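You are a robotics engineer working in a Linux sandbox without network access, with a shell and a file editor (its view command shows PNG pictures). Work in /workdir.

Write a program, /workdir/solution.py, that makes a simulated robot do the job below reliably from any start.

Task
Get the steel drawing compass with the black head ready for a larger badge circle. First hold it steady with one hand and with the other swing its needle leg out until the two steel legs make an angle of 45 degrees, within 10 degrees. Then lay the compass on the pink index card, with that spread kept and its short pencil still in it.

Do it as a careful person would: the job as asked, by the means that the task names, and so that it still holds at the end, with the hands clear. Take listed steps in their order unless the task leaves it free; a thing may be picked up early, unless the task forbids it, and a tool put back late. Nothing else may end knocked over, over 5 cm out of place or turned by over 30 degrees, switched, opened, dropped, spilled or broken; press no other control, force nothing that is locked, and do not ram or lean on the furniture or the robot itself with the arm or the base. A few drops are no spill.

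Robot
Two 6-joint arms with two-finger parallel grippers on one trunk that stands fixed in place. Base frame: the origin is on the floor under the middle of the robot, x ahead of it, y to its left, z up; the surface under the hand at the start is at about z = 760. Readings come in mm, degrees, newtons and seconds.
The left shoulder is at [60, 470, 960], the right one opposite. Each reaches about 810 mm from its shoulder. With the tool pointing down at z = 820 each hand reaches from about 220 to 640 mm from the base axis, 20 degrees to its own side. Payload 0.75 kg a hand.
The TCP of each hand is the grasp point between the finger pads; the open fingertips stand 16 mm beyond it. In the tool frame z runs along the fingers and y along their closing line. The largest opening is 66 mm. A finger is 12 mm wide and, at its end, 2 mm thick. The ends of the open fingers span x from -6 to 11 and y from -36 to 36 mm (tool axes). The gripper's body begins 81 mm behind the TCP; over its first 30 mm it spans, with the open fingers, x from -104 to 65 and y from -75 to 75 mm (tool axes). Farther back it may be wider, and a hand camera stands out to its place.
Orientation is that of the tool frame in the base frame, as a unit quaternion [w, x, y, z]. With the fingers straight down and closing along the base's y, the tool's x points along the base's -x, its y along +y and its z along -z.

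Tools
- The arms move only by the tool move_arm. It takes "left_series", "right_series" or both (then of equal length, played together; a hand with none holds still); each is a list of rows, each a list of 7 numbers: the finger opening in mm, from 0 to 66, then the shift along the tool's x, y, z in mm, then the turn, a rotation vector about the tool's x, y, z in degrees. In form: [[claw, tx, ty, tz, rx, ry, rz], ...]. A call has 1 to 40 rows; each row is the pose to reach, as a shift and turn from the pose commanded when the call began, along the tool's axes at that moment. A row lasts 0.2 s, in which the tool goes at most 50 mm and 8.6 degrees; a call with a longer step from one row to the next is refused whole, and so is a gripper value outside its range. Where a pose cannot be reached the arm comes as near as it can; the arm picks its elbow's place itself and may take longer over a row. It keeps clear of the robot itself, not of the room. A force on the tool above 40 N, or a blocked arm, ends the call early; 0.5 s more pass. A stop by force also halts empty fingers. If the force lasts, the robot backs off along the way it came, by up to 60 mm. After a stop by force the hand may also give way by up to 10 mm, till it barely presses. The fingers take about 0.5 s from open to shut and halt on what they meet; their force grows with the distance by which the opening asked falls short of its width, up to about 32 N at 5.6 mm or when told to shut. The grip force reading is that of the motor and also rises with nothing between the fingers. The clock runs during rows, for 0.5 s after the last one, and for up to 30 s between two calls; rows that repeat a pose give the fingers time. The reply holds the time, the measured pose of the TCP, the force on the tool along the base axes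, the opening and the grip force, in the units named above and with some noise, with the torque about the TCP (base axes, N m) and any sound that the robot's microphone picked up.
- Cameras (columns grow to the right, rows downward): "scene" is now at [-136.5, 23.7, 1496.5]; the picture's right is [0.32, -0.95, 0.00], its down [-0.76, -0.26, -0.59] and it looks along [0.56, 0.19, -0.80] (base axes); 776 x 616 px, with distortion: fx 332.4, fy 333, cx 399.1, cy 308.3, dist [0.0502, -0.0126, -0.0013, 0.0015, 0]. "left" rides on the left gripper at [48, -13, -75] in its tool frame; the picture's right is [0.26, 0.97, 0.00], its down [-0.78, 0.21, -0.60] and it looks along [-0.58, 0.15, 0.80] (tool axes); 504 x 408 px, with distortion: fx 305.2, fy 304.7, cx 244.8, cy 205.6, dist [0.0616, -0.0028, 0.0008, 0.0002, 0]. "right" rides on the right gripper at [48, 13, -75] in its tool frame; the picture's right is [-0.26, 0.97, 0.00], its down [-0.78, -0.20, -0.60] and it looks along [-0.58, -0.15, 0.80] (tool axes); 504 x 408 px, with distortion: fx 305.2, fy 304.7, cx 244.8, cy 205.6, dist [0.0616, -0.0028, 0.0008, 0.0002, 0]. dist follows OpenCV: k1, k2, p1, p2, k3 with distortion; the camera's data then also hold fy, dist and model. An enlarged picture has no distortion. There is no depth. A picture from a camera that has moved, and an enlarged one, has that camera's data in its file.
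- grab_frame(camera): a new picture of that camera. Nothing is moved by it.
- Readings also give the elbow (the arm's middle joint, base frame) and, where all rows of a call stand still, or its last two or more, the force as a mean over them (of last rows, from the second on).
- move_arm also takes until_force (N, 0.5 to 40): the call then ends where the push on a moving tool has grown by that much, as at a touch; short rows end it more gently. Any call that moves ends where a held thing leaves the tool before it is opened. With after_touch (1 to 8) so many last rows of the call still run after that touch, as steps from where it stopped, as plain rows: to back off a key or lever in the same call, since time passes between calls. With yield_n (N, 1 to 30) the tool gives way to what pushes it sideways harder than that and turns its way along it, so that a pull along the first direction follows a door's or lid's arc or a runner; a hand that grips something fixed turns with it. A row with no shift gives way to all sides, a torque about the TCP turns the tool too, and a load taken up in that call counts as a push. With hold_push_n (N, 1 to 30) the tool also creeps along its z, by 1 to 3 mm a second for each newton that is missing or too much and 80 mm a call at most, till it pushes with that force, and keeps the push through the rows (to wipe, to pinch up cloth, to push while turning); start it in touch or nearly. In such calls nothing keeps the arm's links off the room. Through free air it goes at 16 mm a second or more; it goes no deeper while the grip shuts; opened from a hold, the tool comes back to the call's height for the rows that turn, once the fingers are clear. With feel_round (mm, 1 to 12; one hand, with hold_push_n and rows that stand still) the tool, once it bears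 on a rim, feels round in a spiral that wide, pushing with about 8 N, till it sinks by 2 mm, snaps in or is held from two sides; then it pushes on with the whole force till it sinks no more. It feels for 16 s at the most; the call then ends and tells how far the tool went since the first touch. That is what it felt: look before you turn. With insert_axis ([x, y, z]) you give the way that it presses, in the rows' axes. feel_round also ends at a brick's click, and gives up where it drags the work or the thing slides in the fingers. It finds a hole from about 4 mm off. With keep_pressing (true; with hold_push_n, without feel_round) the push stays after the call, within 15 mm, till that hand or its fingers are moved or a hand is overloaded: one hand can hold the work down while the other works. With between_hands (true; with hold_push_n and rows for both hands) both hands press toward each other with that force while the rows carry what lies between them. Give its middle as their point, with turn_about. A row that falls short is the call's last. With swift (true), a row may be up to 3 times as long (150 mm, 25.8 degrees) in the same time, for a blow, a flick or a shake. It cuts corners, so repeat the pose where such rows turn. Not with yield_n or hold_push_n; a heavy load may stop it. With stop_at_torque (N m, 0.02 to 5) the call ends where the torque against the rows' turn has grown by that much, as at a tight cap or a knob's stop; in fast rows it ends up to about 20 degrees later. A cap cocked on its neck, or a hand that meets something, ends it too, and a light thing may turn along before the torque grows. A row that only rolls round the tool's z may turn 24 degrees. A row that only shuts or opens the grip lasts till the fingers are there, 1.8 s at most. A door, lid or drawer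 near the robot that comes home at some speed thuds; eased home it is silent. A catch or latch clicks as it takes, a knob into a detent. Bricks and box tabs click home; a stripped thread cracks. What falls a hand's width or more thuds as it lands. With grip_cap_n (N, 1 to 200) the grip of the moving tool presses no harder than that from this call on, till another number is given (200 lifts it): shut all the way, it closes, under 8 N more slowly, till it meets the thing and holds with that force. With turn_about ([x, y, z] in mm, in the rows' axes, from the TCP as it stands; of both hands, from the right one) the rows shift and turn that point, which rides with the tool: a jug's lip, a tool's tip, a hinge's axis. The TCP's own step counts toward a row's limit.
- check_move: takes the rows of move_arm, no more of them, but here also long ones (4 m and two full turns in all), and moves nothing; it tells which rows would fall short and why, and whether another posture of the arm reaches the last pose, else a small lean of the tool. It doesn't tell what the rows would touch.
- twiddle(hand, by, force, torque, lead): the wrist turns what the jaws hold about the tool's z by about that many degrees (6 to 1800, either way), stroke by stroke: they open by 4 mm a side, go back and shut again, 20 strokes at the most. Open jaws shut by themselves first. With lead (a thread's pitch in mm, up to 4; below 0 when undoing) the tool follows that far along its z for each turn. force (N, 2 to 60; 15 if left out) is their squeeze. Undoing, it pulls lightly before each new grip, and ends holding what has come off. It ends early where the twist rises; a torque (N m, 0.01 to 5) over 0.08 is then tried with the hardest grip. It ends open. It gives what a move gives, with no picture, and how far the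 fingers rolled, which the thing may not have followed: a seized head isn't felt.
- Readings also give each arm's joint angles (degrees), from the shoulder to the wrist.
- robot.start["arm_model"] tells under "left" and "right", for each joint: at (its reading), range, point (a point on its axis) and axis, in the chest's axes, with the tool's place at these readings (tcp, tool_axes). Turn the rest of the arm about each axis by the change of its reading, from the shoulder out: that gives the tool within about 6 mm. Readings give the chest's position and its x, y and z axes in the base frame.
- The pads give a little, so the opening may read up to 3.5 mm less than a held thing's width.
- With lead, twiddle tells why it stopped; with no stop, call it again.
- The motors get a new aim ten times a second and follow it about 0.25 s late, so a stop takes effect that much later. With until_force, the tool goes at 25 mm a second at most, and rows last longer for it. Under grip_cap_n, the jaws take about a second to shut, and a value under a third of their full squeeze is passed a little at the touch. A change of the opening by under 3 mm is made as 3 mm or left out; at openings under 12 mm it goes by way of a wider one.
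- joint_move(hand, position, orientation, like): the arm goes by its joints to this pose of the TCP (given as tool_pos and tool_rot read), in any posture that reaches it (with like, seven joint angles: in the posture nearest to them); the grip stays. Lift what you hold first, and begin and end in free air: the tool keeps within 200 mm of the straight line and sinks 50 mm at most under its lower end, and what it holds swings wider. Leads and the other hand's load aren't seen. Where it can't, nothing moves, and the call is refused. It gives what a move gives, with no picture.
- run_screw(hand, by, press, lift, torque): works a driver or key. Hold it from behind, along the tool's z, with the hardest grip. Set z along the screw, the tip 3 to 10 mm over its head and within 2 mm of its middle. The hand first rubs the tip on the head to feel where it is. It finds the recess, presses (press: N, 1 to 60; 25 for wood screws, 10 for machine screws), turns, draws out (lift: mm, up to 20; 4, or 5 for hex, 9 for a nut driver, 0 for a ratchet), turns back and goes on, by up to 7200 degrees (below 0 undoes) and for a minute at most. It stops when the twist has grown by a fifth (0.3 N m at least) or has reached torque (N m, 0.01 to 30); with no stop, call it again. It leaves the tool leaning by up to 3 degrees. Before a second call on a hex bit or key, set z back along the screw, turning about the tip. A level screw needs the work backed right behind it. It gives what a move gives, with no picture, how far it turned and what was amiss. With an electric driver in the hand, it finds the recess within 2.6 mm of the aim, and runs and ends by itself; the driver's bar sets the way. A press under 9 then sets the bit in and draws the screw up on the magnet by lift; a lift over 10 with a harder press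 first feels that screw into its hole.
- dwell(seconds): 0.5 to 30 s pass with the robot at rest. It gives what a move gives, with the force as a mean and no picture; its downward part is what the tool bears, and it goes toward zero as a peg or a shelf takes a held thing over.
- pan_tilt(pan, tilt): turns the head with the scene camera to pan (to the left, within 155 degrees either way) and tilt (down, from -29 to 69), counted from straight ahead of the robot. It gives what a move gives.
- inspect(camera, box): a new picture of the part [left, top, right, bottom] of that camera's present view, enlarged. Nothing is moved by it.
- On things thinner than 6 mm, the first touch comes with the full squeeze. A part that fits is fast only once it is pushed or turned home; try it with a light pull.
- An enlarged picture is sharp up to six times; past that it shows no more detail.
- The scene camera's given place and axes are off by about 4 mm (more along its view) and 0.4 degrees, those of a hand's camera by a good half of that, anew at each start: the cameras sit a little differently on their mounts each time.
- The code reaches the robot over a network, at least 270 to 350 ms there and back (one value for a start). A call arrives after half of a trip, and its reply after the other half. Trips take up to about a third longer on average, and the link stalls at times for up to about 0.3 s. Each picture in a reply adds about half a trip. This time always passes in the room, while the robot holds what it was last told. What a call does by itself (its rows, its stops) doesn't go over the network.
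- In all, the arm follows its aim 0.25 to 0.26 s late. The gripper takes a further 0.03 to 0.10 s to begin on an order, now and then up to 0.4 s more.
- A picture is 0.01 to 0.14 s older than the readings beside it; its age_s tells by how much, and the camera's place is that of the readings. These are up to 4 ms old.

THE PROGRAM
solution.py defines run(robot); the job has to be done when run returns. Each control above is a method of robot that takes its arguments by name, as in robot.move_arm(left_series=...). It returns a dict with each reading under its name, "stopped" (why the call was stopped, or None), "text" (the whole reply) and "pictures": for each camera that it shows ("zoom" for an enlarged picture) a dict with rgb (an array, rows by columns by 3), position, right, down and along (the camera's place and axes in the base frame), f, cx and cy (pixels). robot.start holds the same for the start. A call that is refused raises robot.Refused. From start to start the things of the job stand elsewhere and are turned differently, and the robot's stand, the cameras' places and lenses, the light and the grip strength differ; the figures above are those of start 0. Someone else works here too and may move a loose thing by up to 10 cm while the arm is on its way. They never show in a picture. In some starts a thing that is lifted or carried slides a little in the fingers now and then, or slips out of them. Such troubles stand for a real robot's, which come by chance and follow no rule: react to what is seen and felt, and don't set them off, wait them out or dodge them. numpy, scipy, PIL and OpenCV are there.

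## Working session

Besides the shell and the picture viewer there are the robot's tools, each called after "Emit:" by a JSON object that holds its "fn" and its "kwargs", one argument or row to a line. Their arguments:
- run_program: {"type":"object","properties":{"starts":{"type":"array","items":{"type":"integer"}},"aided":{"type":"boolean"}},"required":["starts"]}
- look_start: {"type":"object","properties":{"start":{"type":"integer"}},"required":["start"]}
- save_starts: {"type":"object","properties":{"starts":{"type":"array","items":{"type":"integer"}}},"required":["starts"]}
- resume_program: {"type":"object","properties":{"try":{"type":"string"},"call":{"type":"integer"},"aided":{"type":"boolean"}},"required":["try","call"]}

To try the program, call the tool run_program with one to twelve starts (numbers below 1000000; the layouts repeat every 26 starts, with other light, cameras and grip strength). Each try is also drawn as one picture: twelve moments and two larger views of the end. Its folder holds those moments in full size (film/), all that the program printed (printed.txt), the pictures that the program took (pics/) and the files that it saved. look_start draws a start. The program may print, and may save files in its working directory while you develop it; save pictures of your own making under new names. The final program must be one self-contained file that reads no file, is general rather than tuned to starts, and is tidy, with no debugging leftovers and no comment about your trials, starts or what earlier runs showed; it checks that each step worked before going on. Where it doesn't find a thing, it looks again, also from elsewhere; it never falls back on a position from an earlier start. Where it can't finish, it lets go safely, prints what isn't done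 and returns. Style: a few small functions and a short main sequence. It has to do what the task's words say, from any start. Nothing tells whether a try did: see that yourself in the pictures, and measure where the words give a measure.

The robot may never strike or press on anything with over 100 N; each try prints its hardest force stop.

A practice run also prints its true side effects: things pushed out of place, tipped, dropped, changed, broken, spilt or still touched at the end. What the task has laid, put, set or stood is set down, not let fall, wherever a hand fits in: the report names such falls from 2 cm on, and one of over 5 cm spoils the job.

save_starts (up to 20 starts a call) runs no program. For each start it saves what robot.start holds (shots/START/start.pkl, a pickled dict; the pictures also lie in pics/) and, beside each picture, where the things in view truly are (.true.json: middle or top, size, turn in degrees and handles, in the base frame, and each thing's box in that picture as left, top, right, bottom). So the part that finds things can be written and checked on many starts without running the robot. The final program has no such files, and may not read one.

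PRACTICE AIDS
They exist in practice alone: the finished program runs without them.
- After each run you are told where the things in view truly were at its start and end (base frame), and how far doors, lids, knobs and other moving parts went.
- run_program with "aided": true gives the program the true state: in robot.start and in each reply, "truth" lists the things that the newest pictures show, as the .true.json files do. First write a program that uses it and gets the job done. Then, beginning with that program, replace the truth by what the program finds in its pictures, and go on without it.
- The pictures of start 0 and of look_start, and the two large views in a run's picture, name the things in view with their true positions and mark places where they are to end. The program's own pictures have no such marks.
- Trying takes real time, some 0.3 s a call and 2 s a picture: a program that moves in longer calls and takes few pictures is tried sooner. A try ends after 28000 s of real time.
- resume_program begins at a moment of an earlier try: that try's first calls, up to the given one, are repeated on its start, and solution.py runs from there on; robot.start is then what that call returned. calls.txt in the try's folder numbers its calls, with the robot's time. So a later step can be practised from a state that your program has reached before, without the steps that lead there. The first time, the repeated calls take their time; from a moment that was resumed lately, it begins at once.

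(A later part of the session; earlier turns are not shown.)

```bash
cd /workdir; cat main.py | tail -n +421
```

```text
            return room
        *_, twist, bend, roll = self.joints_at(pose.position, axes)
        return min(room, 165 - abs(twist), 4 * (bend - 5), 4 * (123 - bend), 173 - abs(roll))

    def effort(self, goal):
        """The way to the goal and the wrist's roll on it, as one number."""
        roll = self.joints_at(goal.position, goal.axes)[5] - self.joints[5]
        return norm(goal.position - self.pose.position) + 2 * abs(roll)

    def reaches(self, goal):
        """Whether the direct route to the goal is open."""
        route = self.route(self.pose, goal)
        wrist = [self.joints_at(pose.position, pose.axes)[3:] for pose in [self.pose] + route]
        return self.slack(goal) > 0 and np.abs(np.diff(wrist, axis=0)).max() < 90 and min(map(self.slack, route)) > -4

    def play(self, aims):
        """Send joint aims as rows of move_arm."""
        path = [self.aim]
        for aim in aims:
            (here, here_axes), (there, there_axes) = self.tool_at(path[-1]), self.tool_at(aim)
            count = int(max(norm(there - here) / 40, norm(turn_of(here_axes.T @ there_axes)) / 7.5)) + 1
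            path += list(np.linspace(path[-1], aim, count + 1)[1:])
        for first in range(1, len(path), 23):
            here, here_axes = self.tool_at(self.aim)
            rows = [np.r_[self.opening, (there - here) @ here_axes, turn_of(here_axes.T @ there_axes)].tolist()
                    for there, there_axes in map(self.tool_at, path[first:first + 23])]
            reply = self.robot.move_arm(**{self.name + "_series": rows})
            self.read(reply)
            self.aim = path[first + len(rows) - 1]
            if reply["stopped"] or "out of reach" in reply["text"]:
                self.aim = self.joints
                self.jump(self.pose.position, self.axes)
                raise Setback(f"the {self.name} hand stopped short: {reply['stopped'] or 'out of reach'}")

    def jump(self, position, axes):
        """Go by the joints, which also makes the commanded pose known exactly."""
        orientation = np.roll(Rotation.from_matrix(axes).as_quat(), 1)
        self.read(self.robot.joint_move(hand=self.name, position=position.tolist(),
                                        orientation=orientation.tolist(), like=list(self.angles)))
        self.aim = self.joints_at(position, axes)

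    def follow(self, poses):
        """Pass through the poses, aiming each joint beyond its goal by its lag."""
        joints, ways, aims = self.joints, np.zeros(6, int), []
        for pose in poses:
            goal = self.joints_at(pose.position, pose.axes)
            moves = np.abs(goal - joints) > 0.07
            ways = np.where(moves, np.sign(goal - joints), ways).astype(int)
            joints = np.where(moves, goal, joints)
            aims.append(np.where(ways, joints + self.lag[ways, range(6)], self.aim))
        self.play(aims)
        self.lag[ways, range(6)] = np.clip(self.aim - self.joints, -5, 5)

    def go(self, pose, within):
        if not self.reaches(pose):
            raise Setback(f"the {self.name} hand can't get there")
        for _ in range(5):
            self.follow(self.route(self.pose, pose))
            if norm(self.pose.position - pose.position) < within:
                break

    def travel(self, pose, within=4):
        """Like go, but turns round nearer to the shoulder if the wrist's stop lies in the way."""
        if not self.reaches(pose):
            spot = np.array([400, 240 * self.side, max(pose.position[2], self.pose.position[2])])
            self.go(Pose(spot, bearing(self.shoulder - spot), pose.lean), 20)
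        self.go(pose, within)

    def grip(self, opening):
        self.opening = float(opening)
        self.play([self.aim])

    def touch_down(self, pose, doubt):
        """Sink towards the pose in small steps until the desk holds the fingertips back."""
        self.follow(self.route(self.pose, pose.raised(doubt)))
        start, lag = self.pose, self.aim - self.joints_at(self.pose.position, pose.axes)
        for depth in np.arange(2, 2 * doubt + 16, 2):
            before = self.pose.position[2]
            self.play([self.joints_at(start.position - depth * UP, pose.axes) + lag])
            if self.pose.position[2] > max(before - 1, start.position[2] - depth + 3):
                self.desk_z = self.pose.position[2] - 15.5
                return
        raise Setback("no desk under the fingers")

    def rise(self, height):
        self.follow(self.route(self.pose, self.pose.raised(height)))

    def park(self, place=REST_PLACES[0]):
        position = np.multiply(place, [1, self.side, 1])
        pose = Pose(position, bearing(self.shoulder - position), 0.0)
        if norm(self.pose.position - pose.position) > 30:
            if self.pose.position[2] < DESK_Z + 120:
                self.rise(DESK_Z + 130 - self.pose.position[2])
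            self.opening = 66.0
            self.follow(self.route(self.pose, pose))
            self.jump(pose.position, pose.axes)

    def calibrated(self, picture):
        shift = camera_shift(picture, self.pose.position, self.axes, self.width) if self.width > 60 else None
        if shift is not None:
            self.camera_shift = shift
        return dict(picture, position=picture["position"] + self.axes @ self.camera_shift)

    def look(self):
        self.read(self.robot.dwell(seconds=0.5))
        return self.calibrated(self.robot.grab_frame(camera=self.name)["pictures"][self.name])

    def sight_from(self, pose, opening, guess, within):
        """The compass as this hand's camera and readings place it, seen from the pose or from higher up."""
        self.opening = opening
        for height in (0, 20):
            self.travel(pose.raised(height))
            compass = find_compass(self.look(), guess, within, height_doubt=within / 3)
            if compass:
                return compass
        raise Setback(f"the {self.name} hand doesn't see the compass where it should be")

    def holds(self):
        return self.opening == 0 and 10 < self.width < 19

    def carried(self):
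        return Compass(self.pose.position + self.axes @ self.load.pivot, self.axes @ self.load.axes, self.load.spread)

    def take_on(self, compass):
        seat = (compass.pivot - self.pose.position) @ self.axes
        self.load = Compass(seat, self.axes.T @ compass.axes, compass.spread)
        self.grasp = Grasp(wrap(self.pose.yaw - compass.heading), self.grasp.lean, seat)

    def overshoot(self):
        """How far the held compass sits ahead of its proper seat."""
        return (self.load.pivot - SEAT) @ self.load.axes[:, 0]

    def check_load(self, spread_within=4):
        """Measure how the compass sits in the fingers."""
        compass = find_compass(self.look(), self.carried(), 10, spread_within, height_doubt=3)
        if compass is None or not self.holds():
            raise Setback(f"the {self.name} hand doesn't hold the compass as it should")
        self.take_on(compass)
        return compass


# ---------------------------------------------------------------- planning

def sweep_pose(compass):
    """The pose and opening from which closing the fingers brings the needle leg to its place."""
    shut_at = TARGET_SPREAD + 14 * np.sign(TARGET_SPREAD - compass.spread)
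    now, then = (swung(*PUSH_POINT, spread) for spread in (compass.spread, shut_at))
    pose = Pose(None, compass.heading + 180 + 18 * compass.needle_side, HOLD_LEAN)
    pose = pose._replace(position=compass.pivot + compass.axes @ then - pose.axes @ [3, 0, 7])
    return pose, min(2 * norm(then - now) + 16, 66)


def meeting_pose(holder, grasp, compass):
    """The nearest pose of the holding hand at which the other hand gets at the needle leg, or None."""
    poses = []
    for x, y, heading in product(range(320, 450, 30), range(-150, 151, 25), range(-100, 101, 10)):
        there = compass.placed([x, y, holder.desk_z + PIVOT_HEIGHT + CARRY], heading)
        pose = grasp.pose_for(there)
        if holder.slack(pose) >= 20 and holder.other.slack(sweep_pose(there)[0]) >= 35:
            poses.append(pose)
    return min(poses, key=holder.effort, default=None)


def layings(holder, grasp, compass, card):
    """Yield the poses that centre the compass on the card, each after its flaw: overhang and want of slack."""
    for heading in np.arange(0, 360, 4) + card.yaw:
        there = compass.placed([*card.centre[:2], holder.desk_z + PIVOT_HEIGHT], heading)
        there = there._replace(pivot=there.pivot - turn(UP * card.yaw) @ [*np.mean(there.span_on(card), axis=0), 0])
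        pose = grasp.pose_for(there)
        slack = holder.slack(pose)
        if slack >= 3:
            yield there.overhang(card) + max(15 - slack, 0) / 2, pose


def laying_flaws(arms, compass, card):
    """For each arm and lean, the least flaw with which it can lay the spread compass on the card."""
    compass = compass._replace(spread=TARGET_SPREAD)
    return {(arm, lean): min((flaw for flaw, _ in layings(arm, Grasp(0, lean, SEAT), compass, card)), default=np.inf)
            for lean, arm in product((HOLD_LEAN, 15.0, 0.0), arms)}


def card_pose(holder, card, leeway):
    """The pose that lays the held compass on the card, unless another grasp does it better by over leeway."""
    compass = holder.carried()
    allowed = min(laying_flaws((holder, holder.other), compass, card).values()) + leeway
    options = [(flaw + holder.effort(pose) / 100, pose)
               for flaw, pose in layings(holder, holder.grasp, compass, card) if flaw <= allowed]
    return min(options, key=lambda option: option[0])[1] if options else None


def ranked_grasps(arms, compass, card):
    """Ways to hold the compass, best first. Rank 2 can finish the job, 1 can swing the leg, 0 can only carry."""
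    flaws, ways = laying_flaws(arms, compass, card), []
    for (arm, lean), flaw in flaws.items():
        grasp, lays = Grasp(0, lean, SEAT), flaw < min(flaws.values()) + 4
        if compass.is_spread(6):
            rank = 2 * lays
        else:
            rank = 1 + lays if lean == HOLD_LEAN and meeting_pose(arm, grasp, compass) else 0
        ways.append((rank, arm, grasp))
    return sorted(ways, key=lambda way: -way[0])


def choose_grasp(arms, desk):
    """The best arm and grasp that get at the compass: square on, or askew where the wrist needs that."""
    ways = ranked_grasps(arms, desk.compass, desk.card)
    for margin, (_, arm, grasp), twist in product((18, 3), ways, (0, 7, -7, 14, -14)):
        pose = grasp._replace(twist=twist).pose_for(desk.compass)
        if min(arm.slack(pose), arm.slack(pose.raised(HOVER))) >= margin:
            return arm, grasp._replace(twist=twist)
    raise Setback("the compass lies out of reach")


def relay_pose(holder, desk, card):
    """A pose that lays the compass on bare desk so that a new grasp can go on from there."""
    compass = holder.carried()
    ways = [(arm, grasp) for rank, arm, grasp in ranked_grasps((holder, holder.other), compass, card) if rank]
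    spots = [spot for spot in desk.free_spots if norm((spot - card.centre)[:2]) > 120]
    for (arm, grasp), spot, change in product(ways, spots, sorted(range(-165, 181, 15), key=abs)):
        there = compass.placed([0, 0, 0], compass.heading + change)
        there = there._replace(pivot=[*spot[:2], holder.desk_z + PIVOT_HEIGHT] - there.middle)
        pose = holder.grasp.pose_for(there)
        if holder.slack(pose) >= 20 and arm.slack(grasp.pose_for(there)) >= 40:
            return pose
    return holder.origin


# ---------------------------------------------------------------- the steps of the job

def scene(robot):
    return robot.grab_frame(camera="scene")["pictures"]["scene"]


def spot_compass(robot, picture, card):
    """Search the scene picture for the compass, on the card and all over, and confirm it in an enlarged one."""
    shapes = [Compass(np.zeros(3), turn(UP * heading) @ turn([flip, 0, 0]), spread)
              for heading, flip, spread in product(range(0, 360, 10), (0, 180), (20, 45))]
    size = np.array([130, 104])
    for centre, half, count in ((card.centre, (50, 50), 1), (*SEARCH_AREA, 6)):
        for guess in match_compass(picture, shapes, centre + PIVOT_HEIGHT * UP, half, 2.0, count):
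            corner = np.clip(project(picture, guess.middle) - size / 2, 0, picture["rgb"].shape[1::-1] - size)
            zoom = robot.inspect(camera="scene", box=np.r_[corner, corner + size].astype(int).tolist())
            compass = find_compass(zoom["pictures"]["zoom"], guess, 10, spread_within=16, height_doubt=1)
            if compass:
                return compass
    return None


def survey(robot, arms):
    """Find the compass and the card, with the hands and the head elsewhere if need be."""
    pan, tilt = robot.start["head pan, tilt"]
    for aside, place in product((0, 30, -30), REST_PLACES):
        clear_hands(robot, arms, place)
        robot.pan_tilt(pan=pan + aside, tilt=tilt)
        picture = scene(robot)
        card = find_card(picture, *SEARCH_AREA, least=0.6)
        compass = card and spot_compass(robot, picture, card)
        if compass:
            return Desk(compass, card, free_spots(picture, compass))
    return None


def pick_up(arms, desk):
    """Take the compass by its head, anew if it sits badly, and lift it. Returns the arm that holds it."""
    arm, grasp = choose_grasp(arms, desk)
    arm.other.park()
    compass = desk.compass
    for height, opening, within in ((HOVER, 66, 40), (CARRY, HEAD_OPENING, 12)):
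        compass = arm.sight_from(grasp.pose_for(compass).raised(height), opening, compass, within)
    pose = grasp.pose_for(compass)
    for allowed in (1.5, 2, np.inf):
        arm.go(pose.raised(CARRY - 8), 2)
        arm.touch_down(pose, 8)
        arm.origin, arm.grasp = arm.pose, grasp
        arm.take_on(compass)
        arm.grip(0)
        compass = arm.check_load()
        if abs(arm.overshoot()) < allowed:
            break
        arm.grip(HEAD_OPENING)
        pose = pose._replace(position=pose.position + arm.overshoot() * compass.axes[:, 0])
    arm.go(arm.origin.raised(CARRY), 5)
    return arm


def sweep(holder, swinger, compass):
    """Lower a finger beside the needle leg and close the gripper in steps until the spread is right."""
    pose, opening = sweep_pose(compass)
    for height, width, within in ((50, 66, 35), (24, opening, 10)):
        compass = swinger.sight_from(pose.raised(height), width, compass, within)._replace(spread=compass.spread)
        pose, _ = sweep_pose(compass)
    swinger.go(pose.raised(20), 2)
    swinger.go(pose, 3)
    way = np.sign(TARGET_SPREAD - compass.spread)
    while way * (TARGET_SPREAD - holder.load.spread) > 1.5 and swinger.opening > 8:
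        swinger.grip(max(swinger.opening - np.clip(abs(TARGET_SPREAD - holder.load.spread), 3.5, 20), 5))
        holder.check_load(spread_within=16)
    swinger.grip(max(opening - 10, swinger.opening))
    swinger.go(pose.raised(35), 8)


def swing_leg(holder):
    """Hold the compass still between the arms and bring its needle leg to the wanted spread."""
    pose = meeting_pose(holder, holder.grasp, holder.carried())
    if pose is None or holder.grasp.lean != HOLD_LEAN:
        return
    holder.travel(pose)
    for _ in range(3):
        compass = holder.check_load(spread_within=12)
        if compass.is_spread(3):
            break
        if abs(holder.overshoot()) > 4:
            raise Setback("the compass has slid in the fingers")
        sweep(holder, holder.other, compass)
    holder.other.park()


def aim_at_card(robot, holder, card):
    """Carry the compass over the card. Returns the pose that lays it there, or None, and the card."""
    seen = None
    for _ in range(6):
        card = seen or find_card(scene(robot), *SEARCH_AREA, least=0.6) or card
        pose = card_pose(holder, card, leeway=10 if seen else 6)
        if pose is None or seen and norm((pose.position - holder.pose.position)[:2]) < 25:
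            return pose, card
        holder.travel(pose.raised(CARRY))
        holder.check_load()
        seen = find_card(holder.look(), np.r_[card.centre[:2], holder.desk_z], (30, 30), least=0.25)
    return None, card


def put_down(holder, pose):
    holder.travel(pose.raised(CARRY), 2)
    holder.touch_down(pose, 14)
    holder.grip(HEAD_OPENING)
    holder.load = None
    holder.rise(CARRY)


def clear_hands(robot, arms, place):
    """Withdraw an empty hand first, then lay a held compass back where it was taken."""
    for arm in sorted(arms, key=Arm.holds):
        try:
            if arm.holds():
                put_down(arm, arm.origin)
            elif arm.opening < HEAD_OPENING:
                arm.grip(HEAD_OPENING)
            arm.park(place)
        except (Setback, robot.Refused) as trouble:
            print("While clearing the hands:", trouble)


def what_is_left(desk):
    if desk is None:
        return "the compass with its pencil and the card were not both found"
    if not desk.compass.is_spread(8):
        return f"the legs stand at {desk.compass.spread:.0f} degrees"
    if desk.compass.overhang(desk.card) > 10:
        return "the compass does not lie on the card"
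    return None


def handle_compass(robot, arms, desk):
    """One hold of the compass: take it, swing its leg, and lay it on the card or where a new hold can go on."""
    holder, pose, card = pick_up(arms, desk), None, desk.card
    held_square = abs(holder.grasp.twist) < 8
    if held_square and not holder.load.is_spread(6):
        swing_leg(holder)
    if held_square and holder.load.is_spread(6):
        pose, card = aim_at_card(robot, holder, card)
    put_down(holder, pose or relay_pose(holder, desk, card))


def run(robot):
    arms = Arm(robot, "left"), Arm(robot, "right")
    arms[0].other, arms[1].other = arms[::-1]
    desk = survey(robot, arms)
    for _ in range(ATTEMPTS):
        if desk is None or not what_is_left(desk):
            break
        try:
            handle_compass(robot, arms, desk)
        except (Setback, robot.Refused) as trouble:
            print("Setback:", trouble)
        desk = survey(robot, arms)
    if what_is_left(desk):
        print("Not done:", what_is_left(desk))
    else:
        print(f"Done: the compass lies on the card, spread to {desk.compass.spread:.0f} degrees.")
```

```bash
cd /workdir; cat dbg.py; cat lg.sh; cat seat.py; grep -B15 SETBACK runs/015_start36/log.txt | cut -c1-220
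```

```text
# ================= development logging
import pickle as _pk, time as _t
np.set_printoptions(precision=1,suppress=True,linewidth=220)
_LOG=open('log.txt','w'); _REC=[]; _S=dict(n=0,clock=0,pic=None)
def _log(*a): print(*a,file=_LOG,flush=True)
def _c(c): return None if c is None else f"piv {c.pivot} h {c.heading:.1f} up {np.degrees(c.axes[:2,2])} s {c.spread:.1f}"
def _p(p): return None if p is None else f"{p.position} yaw {wrap(p.yaw):.1f} lean {p.lean:.1f}"
class _Proxy:
    def __init__(s,r): s._r=r; s.start=r.start; s.Refused=r.Refused
    def __getattr__(s,name):
        def call(**k):
            _S['n']+=1
            try: r=getattr(s._r,name)(**k)
            except Exception as e: _log('   EXC',name,e); raise
            _S['clock']=r.get('clock') or _S['clock']
            for c in r.get('pictures') or {}: _S['pic']=f"{_S['n']:03d}_{c}"
            if name in('move_arm','joint_move'):
                h=k.get('hand') or ('left' if 'left_series' in k else 'right')
                odd=[l for l in r['text'].split('\n') if ':' not in l or 'reach' in l or 'sound' in l or 'heard' in l]
                _log(f"    {_S['n']} {r['clock']} {name[0]}{h[0]}",np.array(r[h+'_tool_pos']),'q',np.delete(np.array(r[h+'_joint angles']),2).round().astype(int),'F',np.array(r[h+'_force']).round().astype(int),'w',r[h+'_gripper_width'],r['stopped'] or '',odd or '')
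            for t in r.get('truth') or []:
                if t['name']=='compass needle leg': _S['truth']=t
                if t['name']=='compass needle leg' and name in('grab_frame','inspect'): _log('      TRUTH',t.get('pivot'),t.get('axis'),t.get('now'),t.get('handles'))
            return r
        return call
def _wrap(owner,name,before=None,after=None):
    f=owner[name] if isinstance(owner,dict) else getattr(owner,name)
    def g(*a,**k):
        if before: _log(before(*a,**k))
        r=f(*a,**k)
        if after: _log(after(r,*a,**k))
        return r
    if isinstance(owner,dict): owner[name]=g
    else: setattr(owner,name,g)
_G=globals()
def _fit(r,pic,guess,*a,**k):
    _REC.append((_S['pic'],{k:v for k,v in pic.items() if k!='rgb'},tuple(guess),tuple(r[0]),r[1],_S.get('truth'))); _pk.dump(_REC,open('rec.pkl','wb'))
    return f"  FIT {_S['pic']} {_c(r[0])} | {' '.join('%.2f'%v for v in r[1].values())} | match d {guess.pivot-r[0].pivot}"
_wrap(_G,'fit_compass',after=_fit)
_wrap(_G,'find_compass',after=lambda r,p,g,*a,**k:f"  FIND {'NONE' if r is None else r.pivot-g.pivot} guess {_c(g)}")
_wrap(_G,'find_card',after=lambda r,*a,**k:f"  CARD {_S['pic']} {r}")
_wrap(_G,'camera_shift',after=lambda r,*a,**k:f"  SHIFT {r}")
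for _n in('relay_pose',): _wrap(_G,_n,after=lambda r,*a,_n=_n,**k:f"  {_n} {a[0].name} {_p(r)}")
for _n in('survey','pick_up','swing_leg','sweep','aim_at_card','put_down','clear_hands'): _wrap(_G,_n,before=lambda *a,_n=_n,**k:f"== {_n} call {_S['n']} t {_S['clock']}")
_wrap(Arm,'go',after=lambda r,s,p,*a,**k:f"  go {s.name} {_p(p)} err {s.pose.position-p.position} lag {s.lag[1]} {s.lag[2]}")
_wrap(Arm,'touch_down',after=lambda r,s,p,*a,**k:f"  TOUCH {s.name} {_p(p)} err {s.pose.position-p.position}")
_wrap(Arm,'take_on',after=lambda r,s,*a,**k:f"  SEAT u {s.grasp.seat@Pose(None,0,s.grasp.lean).axes[0]:.1f} v {-s.grasp.seat@Pose(None,0,s.grasp.lean).axes[2]:.1f} y {s.grasp.seat[1]:.1f} w {s.width} twist {s.grasp.twist:.1f} pitch {np.degrees(np.arcsin(s.load.axes[2,0]))-s.grasp.lean:.1f} roll {np.degrees(s.load.axes[1,2]):.1f} s {s.load.spread:.1f}")
_wrap(_G,'what_is_left',after=lambda r,d:f'  LEFT {r} overhang {d and d.compass.overhang(d.card):.1f}' if d else '  LEFT none')
Setback.__init__=lambda s,m:(_log('!! SETBACK',m),Exception.__init__(s,m))[1]
_run=run
def run(robot):
    _run(_Proxy(robot)); _log('END',_S['n'],_S['clock'])
#!/bin/bash
# brief log
grep -v "^    [0-9]\|SHIFT\|FIND \[" runs/$1/log.txt | sed 's/ lag \[.*//; s/| match.*//; s/np.float64//' | cut -c1-${2:-170}
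import re,sys,numpy as np
for r in sys.argv[1:]:
    print('####',r); out=''
    for l in open(f'runs/{r}/log.txt'):
        m=re.match(r'  SEAT \[(.*?)\] twist (\S+) pitch (\S+) roll (\S+) s (\S+)',l)
        if m:
            x,y,z=map(float,m[1].split()); out+=f' (u{.866*x+.5*z:.1f} v{-.5*x+.866*z:.1f} t{float(m[2]):.0f} p{float(m[3]):.0f} s{float(m[5]):.0f})'
        m=re.match(r'  SEAT u (\S+) v (\S+) y (\S+) w (\S+) twist (\S+) pitch (\S+) roll (\S+) s (\S+)',l)
        if m: out+=f' (u{m[1]} v{m[2]} t{float(m[5]):.0f} p{float(m[6]):.0f} s{float(m[8]):.0f})'
        m=re.match(r'== (pick_up|swing_leg|sweep|aim_at_card|put_down)',l)
        if m: out+=('\n' if m[1]=='pick_up' else ' ')+m[1].upper()[:5]
        m=re.match(r'  TOUCH (\w).* err \[(.*)\]',l)
        if m: out+=f' T{m[1]}[{" ".join(m[2].split())}]'
        if l.startswith('!!'): out+=' '+l.strip()[:90]
        if l.startswith('  LEFT'): last=l.strip()
    print(out.strip(),globals().get('last',''))
    18 34.4 ml [371.   80.3 792.3] q [  58   32  104  -44   26 -107] F [ 1  1 -4] w 30.1  
    19 35.4 ml [370.5  80.  792.6] q [  58   32  104  -43   26 -107] F [ 0  1 -7] w 30.1  
    20 36.6 ml [370.5  78.1 793.1] q [  58   32  104  -43   25 -107] F [-1  1 -6] w 30.1  
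    21 37.7 ml [372.1  77.8 794.1] q [  58   32  104  -44   25 -106] F [ 1 -2 -8] w 30.1  
  go left [371.6  78.4 795.5] yaw -21.7 lean 30.0 err [ 0.5 -0.6 -1.4] lag [-0.1 -0.1  0.1 -0.1  0.3 -0.9] [-0.2 -2.3 -0.6  0.6 -0.1  0.2]
    22 38.7 ml [371.7  76.8 782.2] q [  58   34  104  -47   24 -102] F [-1  3  5] w 30.1  
    23 39.8 ml [370.9  76.8 778.5] q [  58   34  104  -48   24 -102] F [-2  3  6] w 30.1  
    24 40.9 ml [371.   76.7 777.1] q [  58   34  104  -48   24 -102] F [-4  4  7] w 30.1  
    25 42.0 ml [371.4  76.3 777.1] q [  58   34  104  -49   24 -101] F [-3  3 10] w 30.1  
    26 43.1 ml [371.5  76.1 777.1] q [  58   34  104  -49   23 -100] F [-8  8 13] w 30.2  
    27 44.2 ml [371.5  76.  777.1] q [  59   34  104  -49   23 -100] F [-8 10 16] w 30.4  
  TOUCH left [371.6  78.4 773.5] yaw -21.7 lean 30.0 err [-0.1 -2.4  3.6]
  SEAT u 8.9 v 13.0 y -2.3 w 30.4 twist -0.0 pitch -3.7 roll 1.5 s 19.9
    28 45.5 ml [373.3  78.  777. ] q [  58   34  104  -49   24 -100] F [ 0 -1  2] w 15.5 stopped in row 1 (left hand): the force on the tool passed its limit at 42 N (the readings are from after the stop); the commanded 
    29 46.6 jl [372.9  76.8 776.9] q [  58   34  104  -50   24 -100] F [ 1 -2  7] w 16.7  
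!! SETBACK the left hand stopped short: stopped in row 1 (left hand): the force on the tool passed its limit at 42 N (the readings are from after the stop); the commanded pose is now the measured one
--
  SEAT u 15.7 v 12.2 y 0.3 w 14.8 twist 4.7 pitch -4.3 roll 3.0 s 20.1
    83 121.9 ml [367.7  75.6 777.3] q [  59   34  105  -49   24 -101] F [-3  7 11] w 29.7  
    84 123.2 ml [377.   74.7 797.2] q [  58   32  103  -42   26 -108] F [-1  1 -8] w 29.9  
    85 124.3 ml [374.6  71.8 798.9] q [  58   32  103  -43   26 -108] F [  6 -10  -8] w 29.9  
    86 125.4 ml [374.4  74.7 794.4] q [  58   32  103  -43   26 -108] F [-2  0  4] w 29.9  
  go left [374.7  74.5 795.3] yaw -22.0 lean 30.0 err [-0.3  0.2 -0.9] lag [ 0.1 -0.1 -0.  -0.  -0.3 -0.8] [-0.  -2.4 -0.2  0.6 -0.2  0.1]
    87 126.5 ml [374.6  76.7 780.4] q [  58   34  103  -45   25 -106] F [-4  3  6] w 29.9  
    88 127.6 ml [374.5  76.7 778.5] q [  58   34  103  -45   24 -105] F [-5  6  5] w 29.9  
    89 128.7 ml [374.8  77.3 777.1] q [  58   35  103  -46   24 -105] F [-6  8  8] w 29.9  
    90 129.8 ml [374.9  77.  777.1] q [  58   35  103  -46   24 -104] F [-6  9 10] w 30.1  
    91 130.9 ml [375.   76.8 777. ] q [  58   35  103  -46   24 -104] F [-9 11 14] w 30.4  
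  TOUCH left [374.7  74.5 773.3] yaw -22.0 lean 30.0 err [0.3 2.3 3.7]
  SEAT u 9.6 v 12.3 y -0.1 w 30.4 twist 4.9 pitch -4.7 roll 3.2 s 20.1
    92 132.0 ml [376.8  78.1 776.7] q [  58   35  103  -47   24 -103] F [ 2 -3  1] w 15.3 stopped in row 1 (left hand): the force on the tool passed its limit at 46 N (the readings are from after the stop); the commanded
    93 133.1 jl [376.4  77.8 776.7] q [  58   35  103  -47   24 -103] F [0 0 6] w 16.7  
!! SETBACK the left hand stopped short: stopped in row 1 (left hand): the force on the tool passed its limit at 46 N (the readings are from after the stop); the commanded pose is now the measured one
```

```bash
cd /workdir; grep -B15 SETBACK runs/015_start40/log.txt | cut -c1-220; grep LEFT runs/015_start*/log.txt
```

```text
  SEAT u 11.4 v 12.9 y 0.1 w 15.4 twist 2.2 pitch -1.2 roll 1.8 s 20.0
    29 47.9 ml [380.9  94.7 774.8] q [ 57  34 105 -51  26 -97] F [-2  0  0] w 29.8  
    30 49.0 ml [379.2  95.5 784. ] q [  57   33  105  -45   27 -101] F [-1  2 -8] w 30.2  
    31 50.1 ml [381.4  92.9 793.1] q [  57   32  105  -45   27 -102] F [ 2 -2 -8] w 30.2  
  go left [381.3  93.2 792.6] yaw -16.5 lean 30.0 err [ 0.1 -0.3  0.5] lag [ 0.2 -0.3  0.2  0.5  0.2 -0.2] [-0.1 -2.3 -0.7  0.2 -0.3 -0.5]
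    32 51.2 ml [382.2  92.9 781. ] q [ 57  34 105 -48  26 -98] F [-3  6  7] w 30.2  
    33 52.3 ml [381.8  93.2 777.4] q [ 57  34 105 -49  26 -98] F [-6 11  7] w 30.2  
    34 53.5 ml [381.8  92.9 775.7] q [ 57  34 105 -49  26 -97] F [-4  7  7] w 30.2  
    35 54.7 ml [381.8  92.8 775. ] q [ 57  34 105 -50  25 -96] F [-6  9  9] w 30.2  
    36 55.8 ml [381.9  92.6 775. ] q [ 57  34 105 -50  25 -96] F [-9 12 12] w 30.7  
    37 56.9 ml [382.1  92.3 775. ] q [ 57  34 105 -50  25 -95] F [-10  13  15] w 31.0  
  TOUCH left [381.3  93.2 770.6] yaw -16.5 lean 30.0 err [ 0.8 -0.9  4.4]
  SEAT u 10.4 v 13.2 y -3.0 w 31.0 twist 3.3 pitch -1.3 roll 2.8 s 20.0
    38 58.1 ml [382.1  91.2 774.9] q [ 57  34 105 -51  25 -96] F [0 1 0] w 22.8 stopped in row 1 (left hand): the force on the tool passed its limit at 40 N (the readings are from after the stop); the commanded pose is n
    39 59.2 jl [382.1  91.3 774.9] q [ 57  34 105 -51  25 -96] F [-2  1  8] w 23.0  
!! SETBACK the left hand stopped short: stopped in row 1 (left hand): the force on the tool passed its limit at 40 N (the readings are from after the stop); the commanded pose is now the measured one
--
  FIND [ 1.  -0.5  0.8] guess piv [394.1  90.9 761.5] h -17.7 up [-2.3 -1.2] s 20.2
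  SEAT u 11.4 v 12.4 y 0.4 w 15.4 twist 1.9 pitch -0.8 roll 2.5 s 20.2
    67 108.8 ml [383.   92.6 774.7] q [ 57  34 105 -50  25 -98] F [-1  1 -1] w 29.8  
    68 110.1 ml [383.1  92.2 793.1] q [  57   32  105  -46   26 -102] F [-2  2 -8] w 30.2  
  go left [384.4  92.9 792.9] yaw -17.4 lean 30.0 err [-1.3 -0.7  0.2] lag [ 0.2 -0.3  0.1  0.6 -0.1  0.3] [-0.1 -2.5 -0.5 -0.3 -0.5 -0.5]
    69 111.2 ml [384.7  93.1 780.1] q [  56   34  105  -48   25 -100] F [-7  9  6] w 30.2  
    70 112.3 ml [384.5  93.3 777.6] q [ 56  34 105 -48  25 -99] F [-8  9  6] w 30.2  
    71 113.4 ml [385.   93.4 774.8] q [ 56  34 105 -49  25 -98] F [-7 10  7] w 30.2  
    72 114.5 ml [385.4  93.1 774.8] q [ 56  34 105 -50  25 -98] F [-9 10 10] w 30.2  
    73 115.6 ml [385.5  92.7 774.9] q [ 56  34 104 -50  25 -98] F [-13  13  14] w 30.5  
    74 116.8 ml [385.7  92.4 774.9] q [ 57  34 104 -50  25 -97] F [-12  14  17] w 30.7  
  TOUCH left [384.4  92.9 770.9] yaw -17.4 lean 30.0 err [ 1.3 -0.5  4. ]
  SEAT u 9.5 v 12.7 y -0.9 w 30.7 twist 2.3 pitch -0.7 roll 3.0 s 20.2
    75 117.9 ml [386.4  92.2 774.6] q [ 56  35 104 -50  25 -98] F [-1  2 -1] w 22.6 stopped in row 1 (left hand): the force on the tool passed its limit at 40 N (the readings are from after the stop); the commanded pose 
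    76 119.0 jl [386.4  92.2 774.6] q [ 56  35 104 -50  25 -98] F [0 1 6] w 22.8  
!! SETBACK the left hand stopped short: stopped in row 1 (left hand): the force on the tool passed its limit at 40 N (the readings are from after the stop); the commanded pose is now the measured one
runs/015_start30/log.txt:  LEFT the legs stand at 20 degrees overhang 132.3
runs/015_start30/log.txt:  LEFT the compass does not lie on the card overhang 66.2
runs/015_start30/log.txt:  LEFT None overhang 7.1
runs/015_start30/log.txt:  LEFT None overhang 7.1
runs/015_start32/log.txt:  LEFT the legs stand at 20 degrees overhang 278.0
runs/015_start32/log.txt:  LEFT the legs stand at 20 degrees overhang 313.9
runs/015_start32/log.txt:  LEFT None overhang 2.5
runs/015_start32/log.txt:  LEFT None overhang 2.5
runs/015_start36/log.txt:  LEFT the legs stand at 20 degrees overhang 151.9
runs/015_start36/log.txt:  LEFT the legs stand at 20 degrees overhang 149.9
runs/015_start36/log.txt:  LEFT the legs stand at 21 degrees overhang 149.1
runs/015_start36/log.txt:  LEFT None overhang 3.0
runs/015_start36/log.txt:  LEFT None overhang 3.0
runs/015_start38/log.txt:  LEFT the legs stand at 20 degrees overhang 225.2
runs/015_start38/log.txt:  LEFT None overhang 5.1
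runs/015_start38/log.txt:  LEFT None overhang 5.1
runs/015_start40/log.txt:  LEFT the legs stand at 21 degrees overhang 104.7
runs/015_start40/log.txt:  LEFT the legs stand at 21 degrees overhang 101.7
runs/015_start40/log.txt:  LEFT the legs stand at 21 degrees overhang 98.5
runs/015_start40/log.txt:  LEFT None overhang 10.0
runs/015_start40/log.txt:  LEFT None overhang 10.0
runs/015_start58/log.txt:  LEFT the legs stand at 21 degrees overhang 279.7
runs/015_start58/log.txt:  LEFT the legs stand at 20 degrees overhang 301.9
runs/015_start58/log.txt:  LEFT None overhang 1.7
runs/015_start58/log.txt:  LEFT None overhang 1.7
```

```bash
cd /workdir; ./lg.sh 015_start40 200 | tail -42; python seat.py 015_start40 015_start36 015_start30 015_start38 015_start32 015_start58
```

```text
  TOUCH left [388.4  93.9 771.1] yaw -18.9 lean 30.0 err [ 1.1 -0.3  3.5]
  SEAT u 10.1 v 11.6 y -2.9 w 30.5 twist 3.1 pitch -0.6 roll 2.6 s 20.1
  FIT 114_left piv [401.1  89.7 763.2] h -20.3 up [-0.3 -2.1] s 20.3 | 1.00 0.00 1.00 1.00 0.00 0.36 0.62 0.94 
  SEAT u 9.7 v 11.6 y 0.1 w 15.4 twist 1.5 pitch 0.9 roll 2.4 s 20.3
  go left [389.5  93.6 804.6] yaw -18.3 lean 30.1 err [-0.3 -1.5 -0.5]
== swing_leg call 115 t 181.8
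  go left [342.5 -93.9 805.7] yaw -38.5 lean 30.0 err [ 0.  -0.7 -0.3]
  FIT 119_left piv [ 350.2 -100.8  794.7] h -40.0 up [-1.  -2.2] s 20.4 | 1.00 0.00 1.00 1.00 0.00 0.50 0.80 0.78 
  SEAT u 9.8 v 10.7 y 0.1 w 15.4 twist 1.0 pitch 0.7 roll 2.2 s 20.4
== sweep call 119 t 187.1
  go right [ 413.2 -111.6  849.9] yaw 158.0 lean 30.0 err [ 1.1  0.2 -1.8]
  FIT 123_right piv [ 346.9 -106.3  800.4] h -43.2 up [-0.8 -0.5] s 20.7 | 1.00 1.00 1.00 0.95 0.50 0.43 0.20 0.25 
  go right [ 409.2 -120.5  829.6] yaw 154.8 lean 30.0 err [ 0.5  1.  -0.5]
  FIT 127_right piv [ 346.9 -106.   800.4] h -42.9 up [-1.3 -0.5] s 20.3 | 1.00 1.00 1.00 0.98 0.50 0.54 0.00 0.00 
  go right [ 409.3 -120.   826.2] yaw 155.1 lean 30.0 err [-0.7 -1.4 -1.1]
  go right [ 409.3 -120.   806.2] yaw 155.1 lean 30.0 err [-1.6 -0.7 -0.3]
  FIT 133_left piv [ 351.  -100.7  794.8] h -39.1 up [-0.7 -2.3] s 25.0 | 1.00 0.00 1.00 1.00 0.00 0.57 0.80 0.78 
  SEAT u 9.9 v 10.8 y 0.1 w 15.4 twist 0.3 pitch 0.9 roll 2.0 s 25.0
  FIT 136_left piv [ 351.9 -100.   794.8] h -38.4 up [-1.4 -0.9] s 42.8 | 1.00 0.00 1.00 1.00 0.75 0.50 0.75 0.83 
  SEAT u 9.8 v 10.6 y 0.2 w 15.4 twist -0.2 pitch -0.4 roll 1.4 s 42.8
  FIT 139_left piv [ 352.1 -100.1  794.6] h -38.3 up [-0.8 -0.8] s 46.8 | 0.96 0.00 1.00 1.00 1.00 0.50 0.75 0.78 
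  SEAT u 9.9 v 10.8 y 0.3 w 15.4 twist -0.4 pitch 0.0 roll 0.8 s 46.8
  go right [ 409.3 -120.   841.2] yaw 155.1 lean 30.0 err [ 1.  -0.  -0.9]
  FIT 143_left piv [ 352.1 -100.   794.8] h -38.3 up [-0.5 -0.8] s 46.7 | 1.00 0.00 1.00 0.98 1.00 0.43 0.75 0.67 
  SEAT u 9.9 v 10.8 y 0.2 w 15.4 twist -0.4 pitch 0.2 roll 0.7 s 46.7
== aim_at_card call 146 t 227.4
  CARD 147_scene Card(centre=array([467., -85., 760.]), yaw=(75.5))
  go left [400.  240.  805.5] yaw 145.9 lean 30.0 err [ 1.3 -0.5 -1.7]
  go left [458.3 -40.9 804.9] yaw -84.9 lean 30.0 err [-0.8  1.3 -3.3]
  FIT 153_left piv [458.5 -50.  789.5] h -83.8 up [ 0.2 -1.8] s 46.9 | 0.93 0.00 1.00 1.00 1.00 0.71 0.70 0.72 
  SEAT u 10.3 v 11.3 y 0.3 w 15.4 twist -0.9 pitch 1.7 roll -0.0 s 46.9
  CARD 155_left Card(centre=array([453. , -79. , 759.1]), yaw=(71.5))
== put_down call 155 t 246.8
  go left [451.8 -35.9 805.4] yaw -93.4 lean 30.0 err [ 0.4 -0.2  1. ]
  TOUCH left [451.8 -35.9 775.4] yaw -93.4 lean 30.0 err [-0.7  0.8  3.7]
== survey call 168 t 264.0
== clear_hands call 168 t 264.0
  CARD 174_scene Card(centre=array([466., -81., 760.]), yaw=(75.5))
  FIT 175_zoom piv [459.4 -46.7 765.1] h -93.4 up [-1.7  1.3] s 43.9 | 0.95 1.00 1.00 1.00 0.38 0.21 0.80 0.72 
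  LEFT None overhang 10.0
  LEFT None overhang 10.0
END 175 276.1
#### 015_start40
PICK_ Tl[-0. -0.6 4.2] (u9.6 v13.6 t-0 p-2 s20) (u11.4 v12.9 t2 p-1 s20) Tl[0.8 -0.9 4.4] (u10.4 v13.2 t3 p-1 s20) !! SETBACK the left hand stopped short: stopped in row 1 (left hand): the force on the too
PICK_ Tl[-0.4 0.3 3.8] (u10.2 v13.2 t0 p-2 s20) (u11.4 v12.4 t2 p-1 s20) Tl[1.3 -0.5 4.] (u9.5 v12.7 t2 p-1 s20) !! SETBACK the left hand stopped short: stopped in row 1 (left hand): the force on the too
PICK_ Tl[0. 0.8 3.5] (u9.9 v13.0 t-0 p-1 s20) (u12.2 v11.6 t2 p-0 s20) Tl[1.1 -0.3 3.5] (u10.1 v11.6 t3 p-1 s20) (u9.7 v11.6 t2 p1 s20) SWING (u9.8 v10.7 t1 p1 s20) SWEEP (u9.9 v10.8 t0 p1 s25) (u9.8 v10.6 t-0 p-0 s43) (u9.9 v10.8 t-0 p0 s47) (u9.9 v10.8 t-0 p0 s47) AIM_A (u10.3 v11.3 t-1 p2 s47) PUT_D Tl[-0.7 0.8 3.7] LEFT None overhang 10.0
#### 015_start36
PICK_ Tl[-0.1 -2.4 3.6] (u8.9 v13.0 t-0 p-4 s20) !! SETBACK the left hand stopped short: stopped in row 1 (left hand): the force on the too PUT_D Tl[0.2 -1.9 -0.3]
PICK_ Tl[1.9 -1. 4.2] (u7.6 v13.6 t0 p-4 s20) (u8.1 v12.6 t2 p-4 s20) Tl[-1.6 0.7 4.2] (u15.5 v12.8 t3 p-4 s20) (u15.7 v12.2 t5 p-4 s20) Tl[0.3 2.3 3.7] (u9.6 v12.3 t5 p-5 s20) !! SETBACK the left hand stopped short: stopped in row 1 (left hand): the force on the too PUT_D Tl[1.4 -2.1 -0.4]
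PICK_ Tl[-0.1 -0.8 3.7] (u9.5 v13.1 t0 p-3 s20) (u10.2 v12.7 t2 p-3 s20) SWING (u10.8 v11.7 t1 p-3 s20) SWEEP (u11.1 v11.2 t0 p-3 s34) (u11.2 v10.7 t-0 p-3 s44) (u11.2 v10.6 t-0 p-3 s44) AIM_A (u11.4 v11.2 t-1 p-2 s45) PUT_D Tl[1.2 -0.1 -2.9] LEFT None overhang 3.0
#### 015_start30
PICK_ Tr[-2.4 -1.1 3.3] (u12.0 v12.6 t8 p-4 s20) (u11.1 v11.6 t2 p-3 s20) SWING (u11.5 v11.8 t2 p-4 s20) SWEEP (u11.4 v12.1 t1 p-3 s26) (u11.3 v12.2 t0 p-5 s45) (u11.4 v12.0 t0 p-5 s44) AIM_A !! SETBACK the right hand stopped short: stopped in row 23 (right hand): the held thing le
PICK_ Tr[-0.5 -0.4 1.2] (u9.1 v10.6 t-0 p-1 s44) (u8.5 v10.3 t1 p-0 s44) AIM_A (u8.5 v10.0 t1 p0 s44) PUT_D Tr[-1.4 1.3 -1.7] LEFT None overhang 7.1
#### 015_start38
PICK_ Tl[1. -0.9 2.] (u8.5 v11.3 t0 p-1 s20) (u10.6 v9.8 t-2 p0 s20) SWING (u11.2 v9.5 t-2 p0 s20) SWEEP (u11.3 v9.3 t-2 p1 s28) (u11.0 v9.5 t-2 p0 s44) (u11.2 v9.3 t-2 p0 s44) AIM_A (u11.3 v8.8 t-3 p2 s45) PUT_D Tl[-0.3 1.9 6.1] LEFT None overhang 5.1
#### 015_start32
PICK_ Tl[0.9 -0.2 3.7] (u9.2 v13.1 t15 p-4 s20) (u9.4 v12.4 t18 p-4 s20) PUT_D Tl[1.5 1.1 -5.7]
PICK_ Tl[1.2 0.7 3.8] (u8.6 v13.1 t0 p-1 s20) (u11.9 v12.0 t2 p1 s21) Tl[1. -0.7 3.7] (u9.7 v11.9 t2 p1 s21) (u10.1 v10.4 t-0 p2 s21) SWING (u10.8 v9.8 t-1 p2 s20) SWEEP (u10.8 v10.0 t-1 p2 s28) (u10.6 v10.7 t-1 p2 s44) (u10.5 v10.9 t-1 p2 s44) AIM_A (u10.5 v11.4 t-2 p3 s44) PUT_D Tl[0.1 -1.4 7.6] LEFT None overhang 2.5
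#### 015_start58
PICK_ Tl[1.5 -0.9 5.] (u9.1 v14.4 t14 p-4 s20) (u9.4 v13.4 t17 p-4 s20) PUT_D Tl[0.6 -1.2 -6.]
PICK_ Tl[0.2 -0.6 3.9] (u9.6 v13.3 t0 p-1 s20) (u12.5 v12.6 t3 p-0 s20) Tl[-0. 2.5 4.2] (u9.2 v12.8 t3 p-1 s20) (u9.6 v11.5 t2 p1 s20) SWING (u12.1 v12.6 t-2 p1 s20) SWEEP (u12.1 v12.7 t-2 p1 s21) (u11.9 v13.4 t-2 p1 s38) (u11.9 v13.6 t-2 p2 s43) (u12.1 v13.0 t-2 p3 s43) AIM_A (u14.4 v14.1 t-2 p5 s43) PUT_D Tl[0.1 -1. 3.1] LEFT None overhang 1.7
```

```bash
cd /workdir; ls runs/015_start40 runs/015_start40/film; cat runs/015_start40/printed.txt; ls runs/015_start40/pics | tail
```

```text
runs/015_start40:
calls.txt
film
film.png
log.txt
pics
printed.txt
rec.pkl
solution.py

runs/015_start40/film:
00_0s.png
01_16s.png
02_39s.png
03_56s.png
04_74s.png
05_97s.png
06_115s.png
07_146s.png
08_173s.png
09_206s.png
10_255s.png
11_278s.png
Setback: the left hand stopped short: stopped in row 1 (left hand): the force on the tool passed its limit at 40 N (the readings are from after the stop); the commanded pose is now the measured one
Setback: the left hand stopped short: stopped in row 1 (left hand): the force on the tool passed its limit at 40 N (the readings are from after the stop); the commanded pose is now the measured one
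Done: the compass lies on the card, spread to 44 degrees.
175_scene.json
175_scene.png
182_left.json
182_left.png
184_left.json
184_left.png
205_scene.json
205_scene.png
206_zoom.json
206_zoom.png
```

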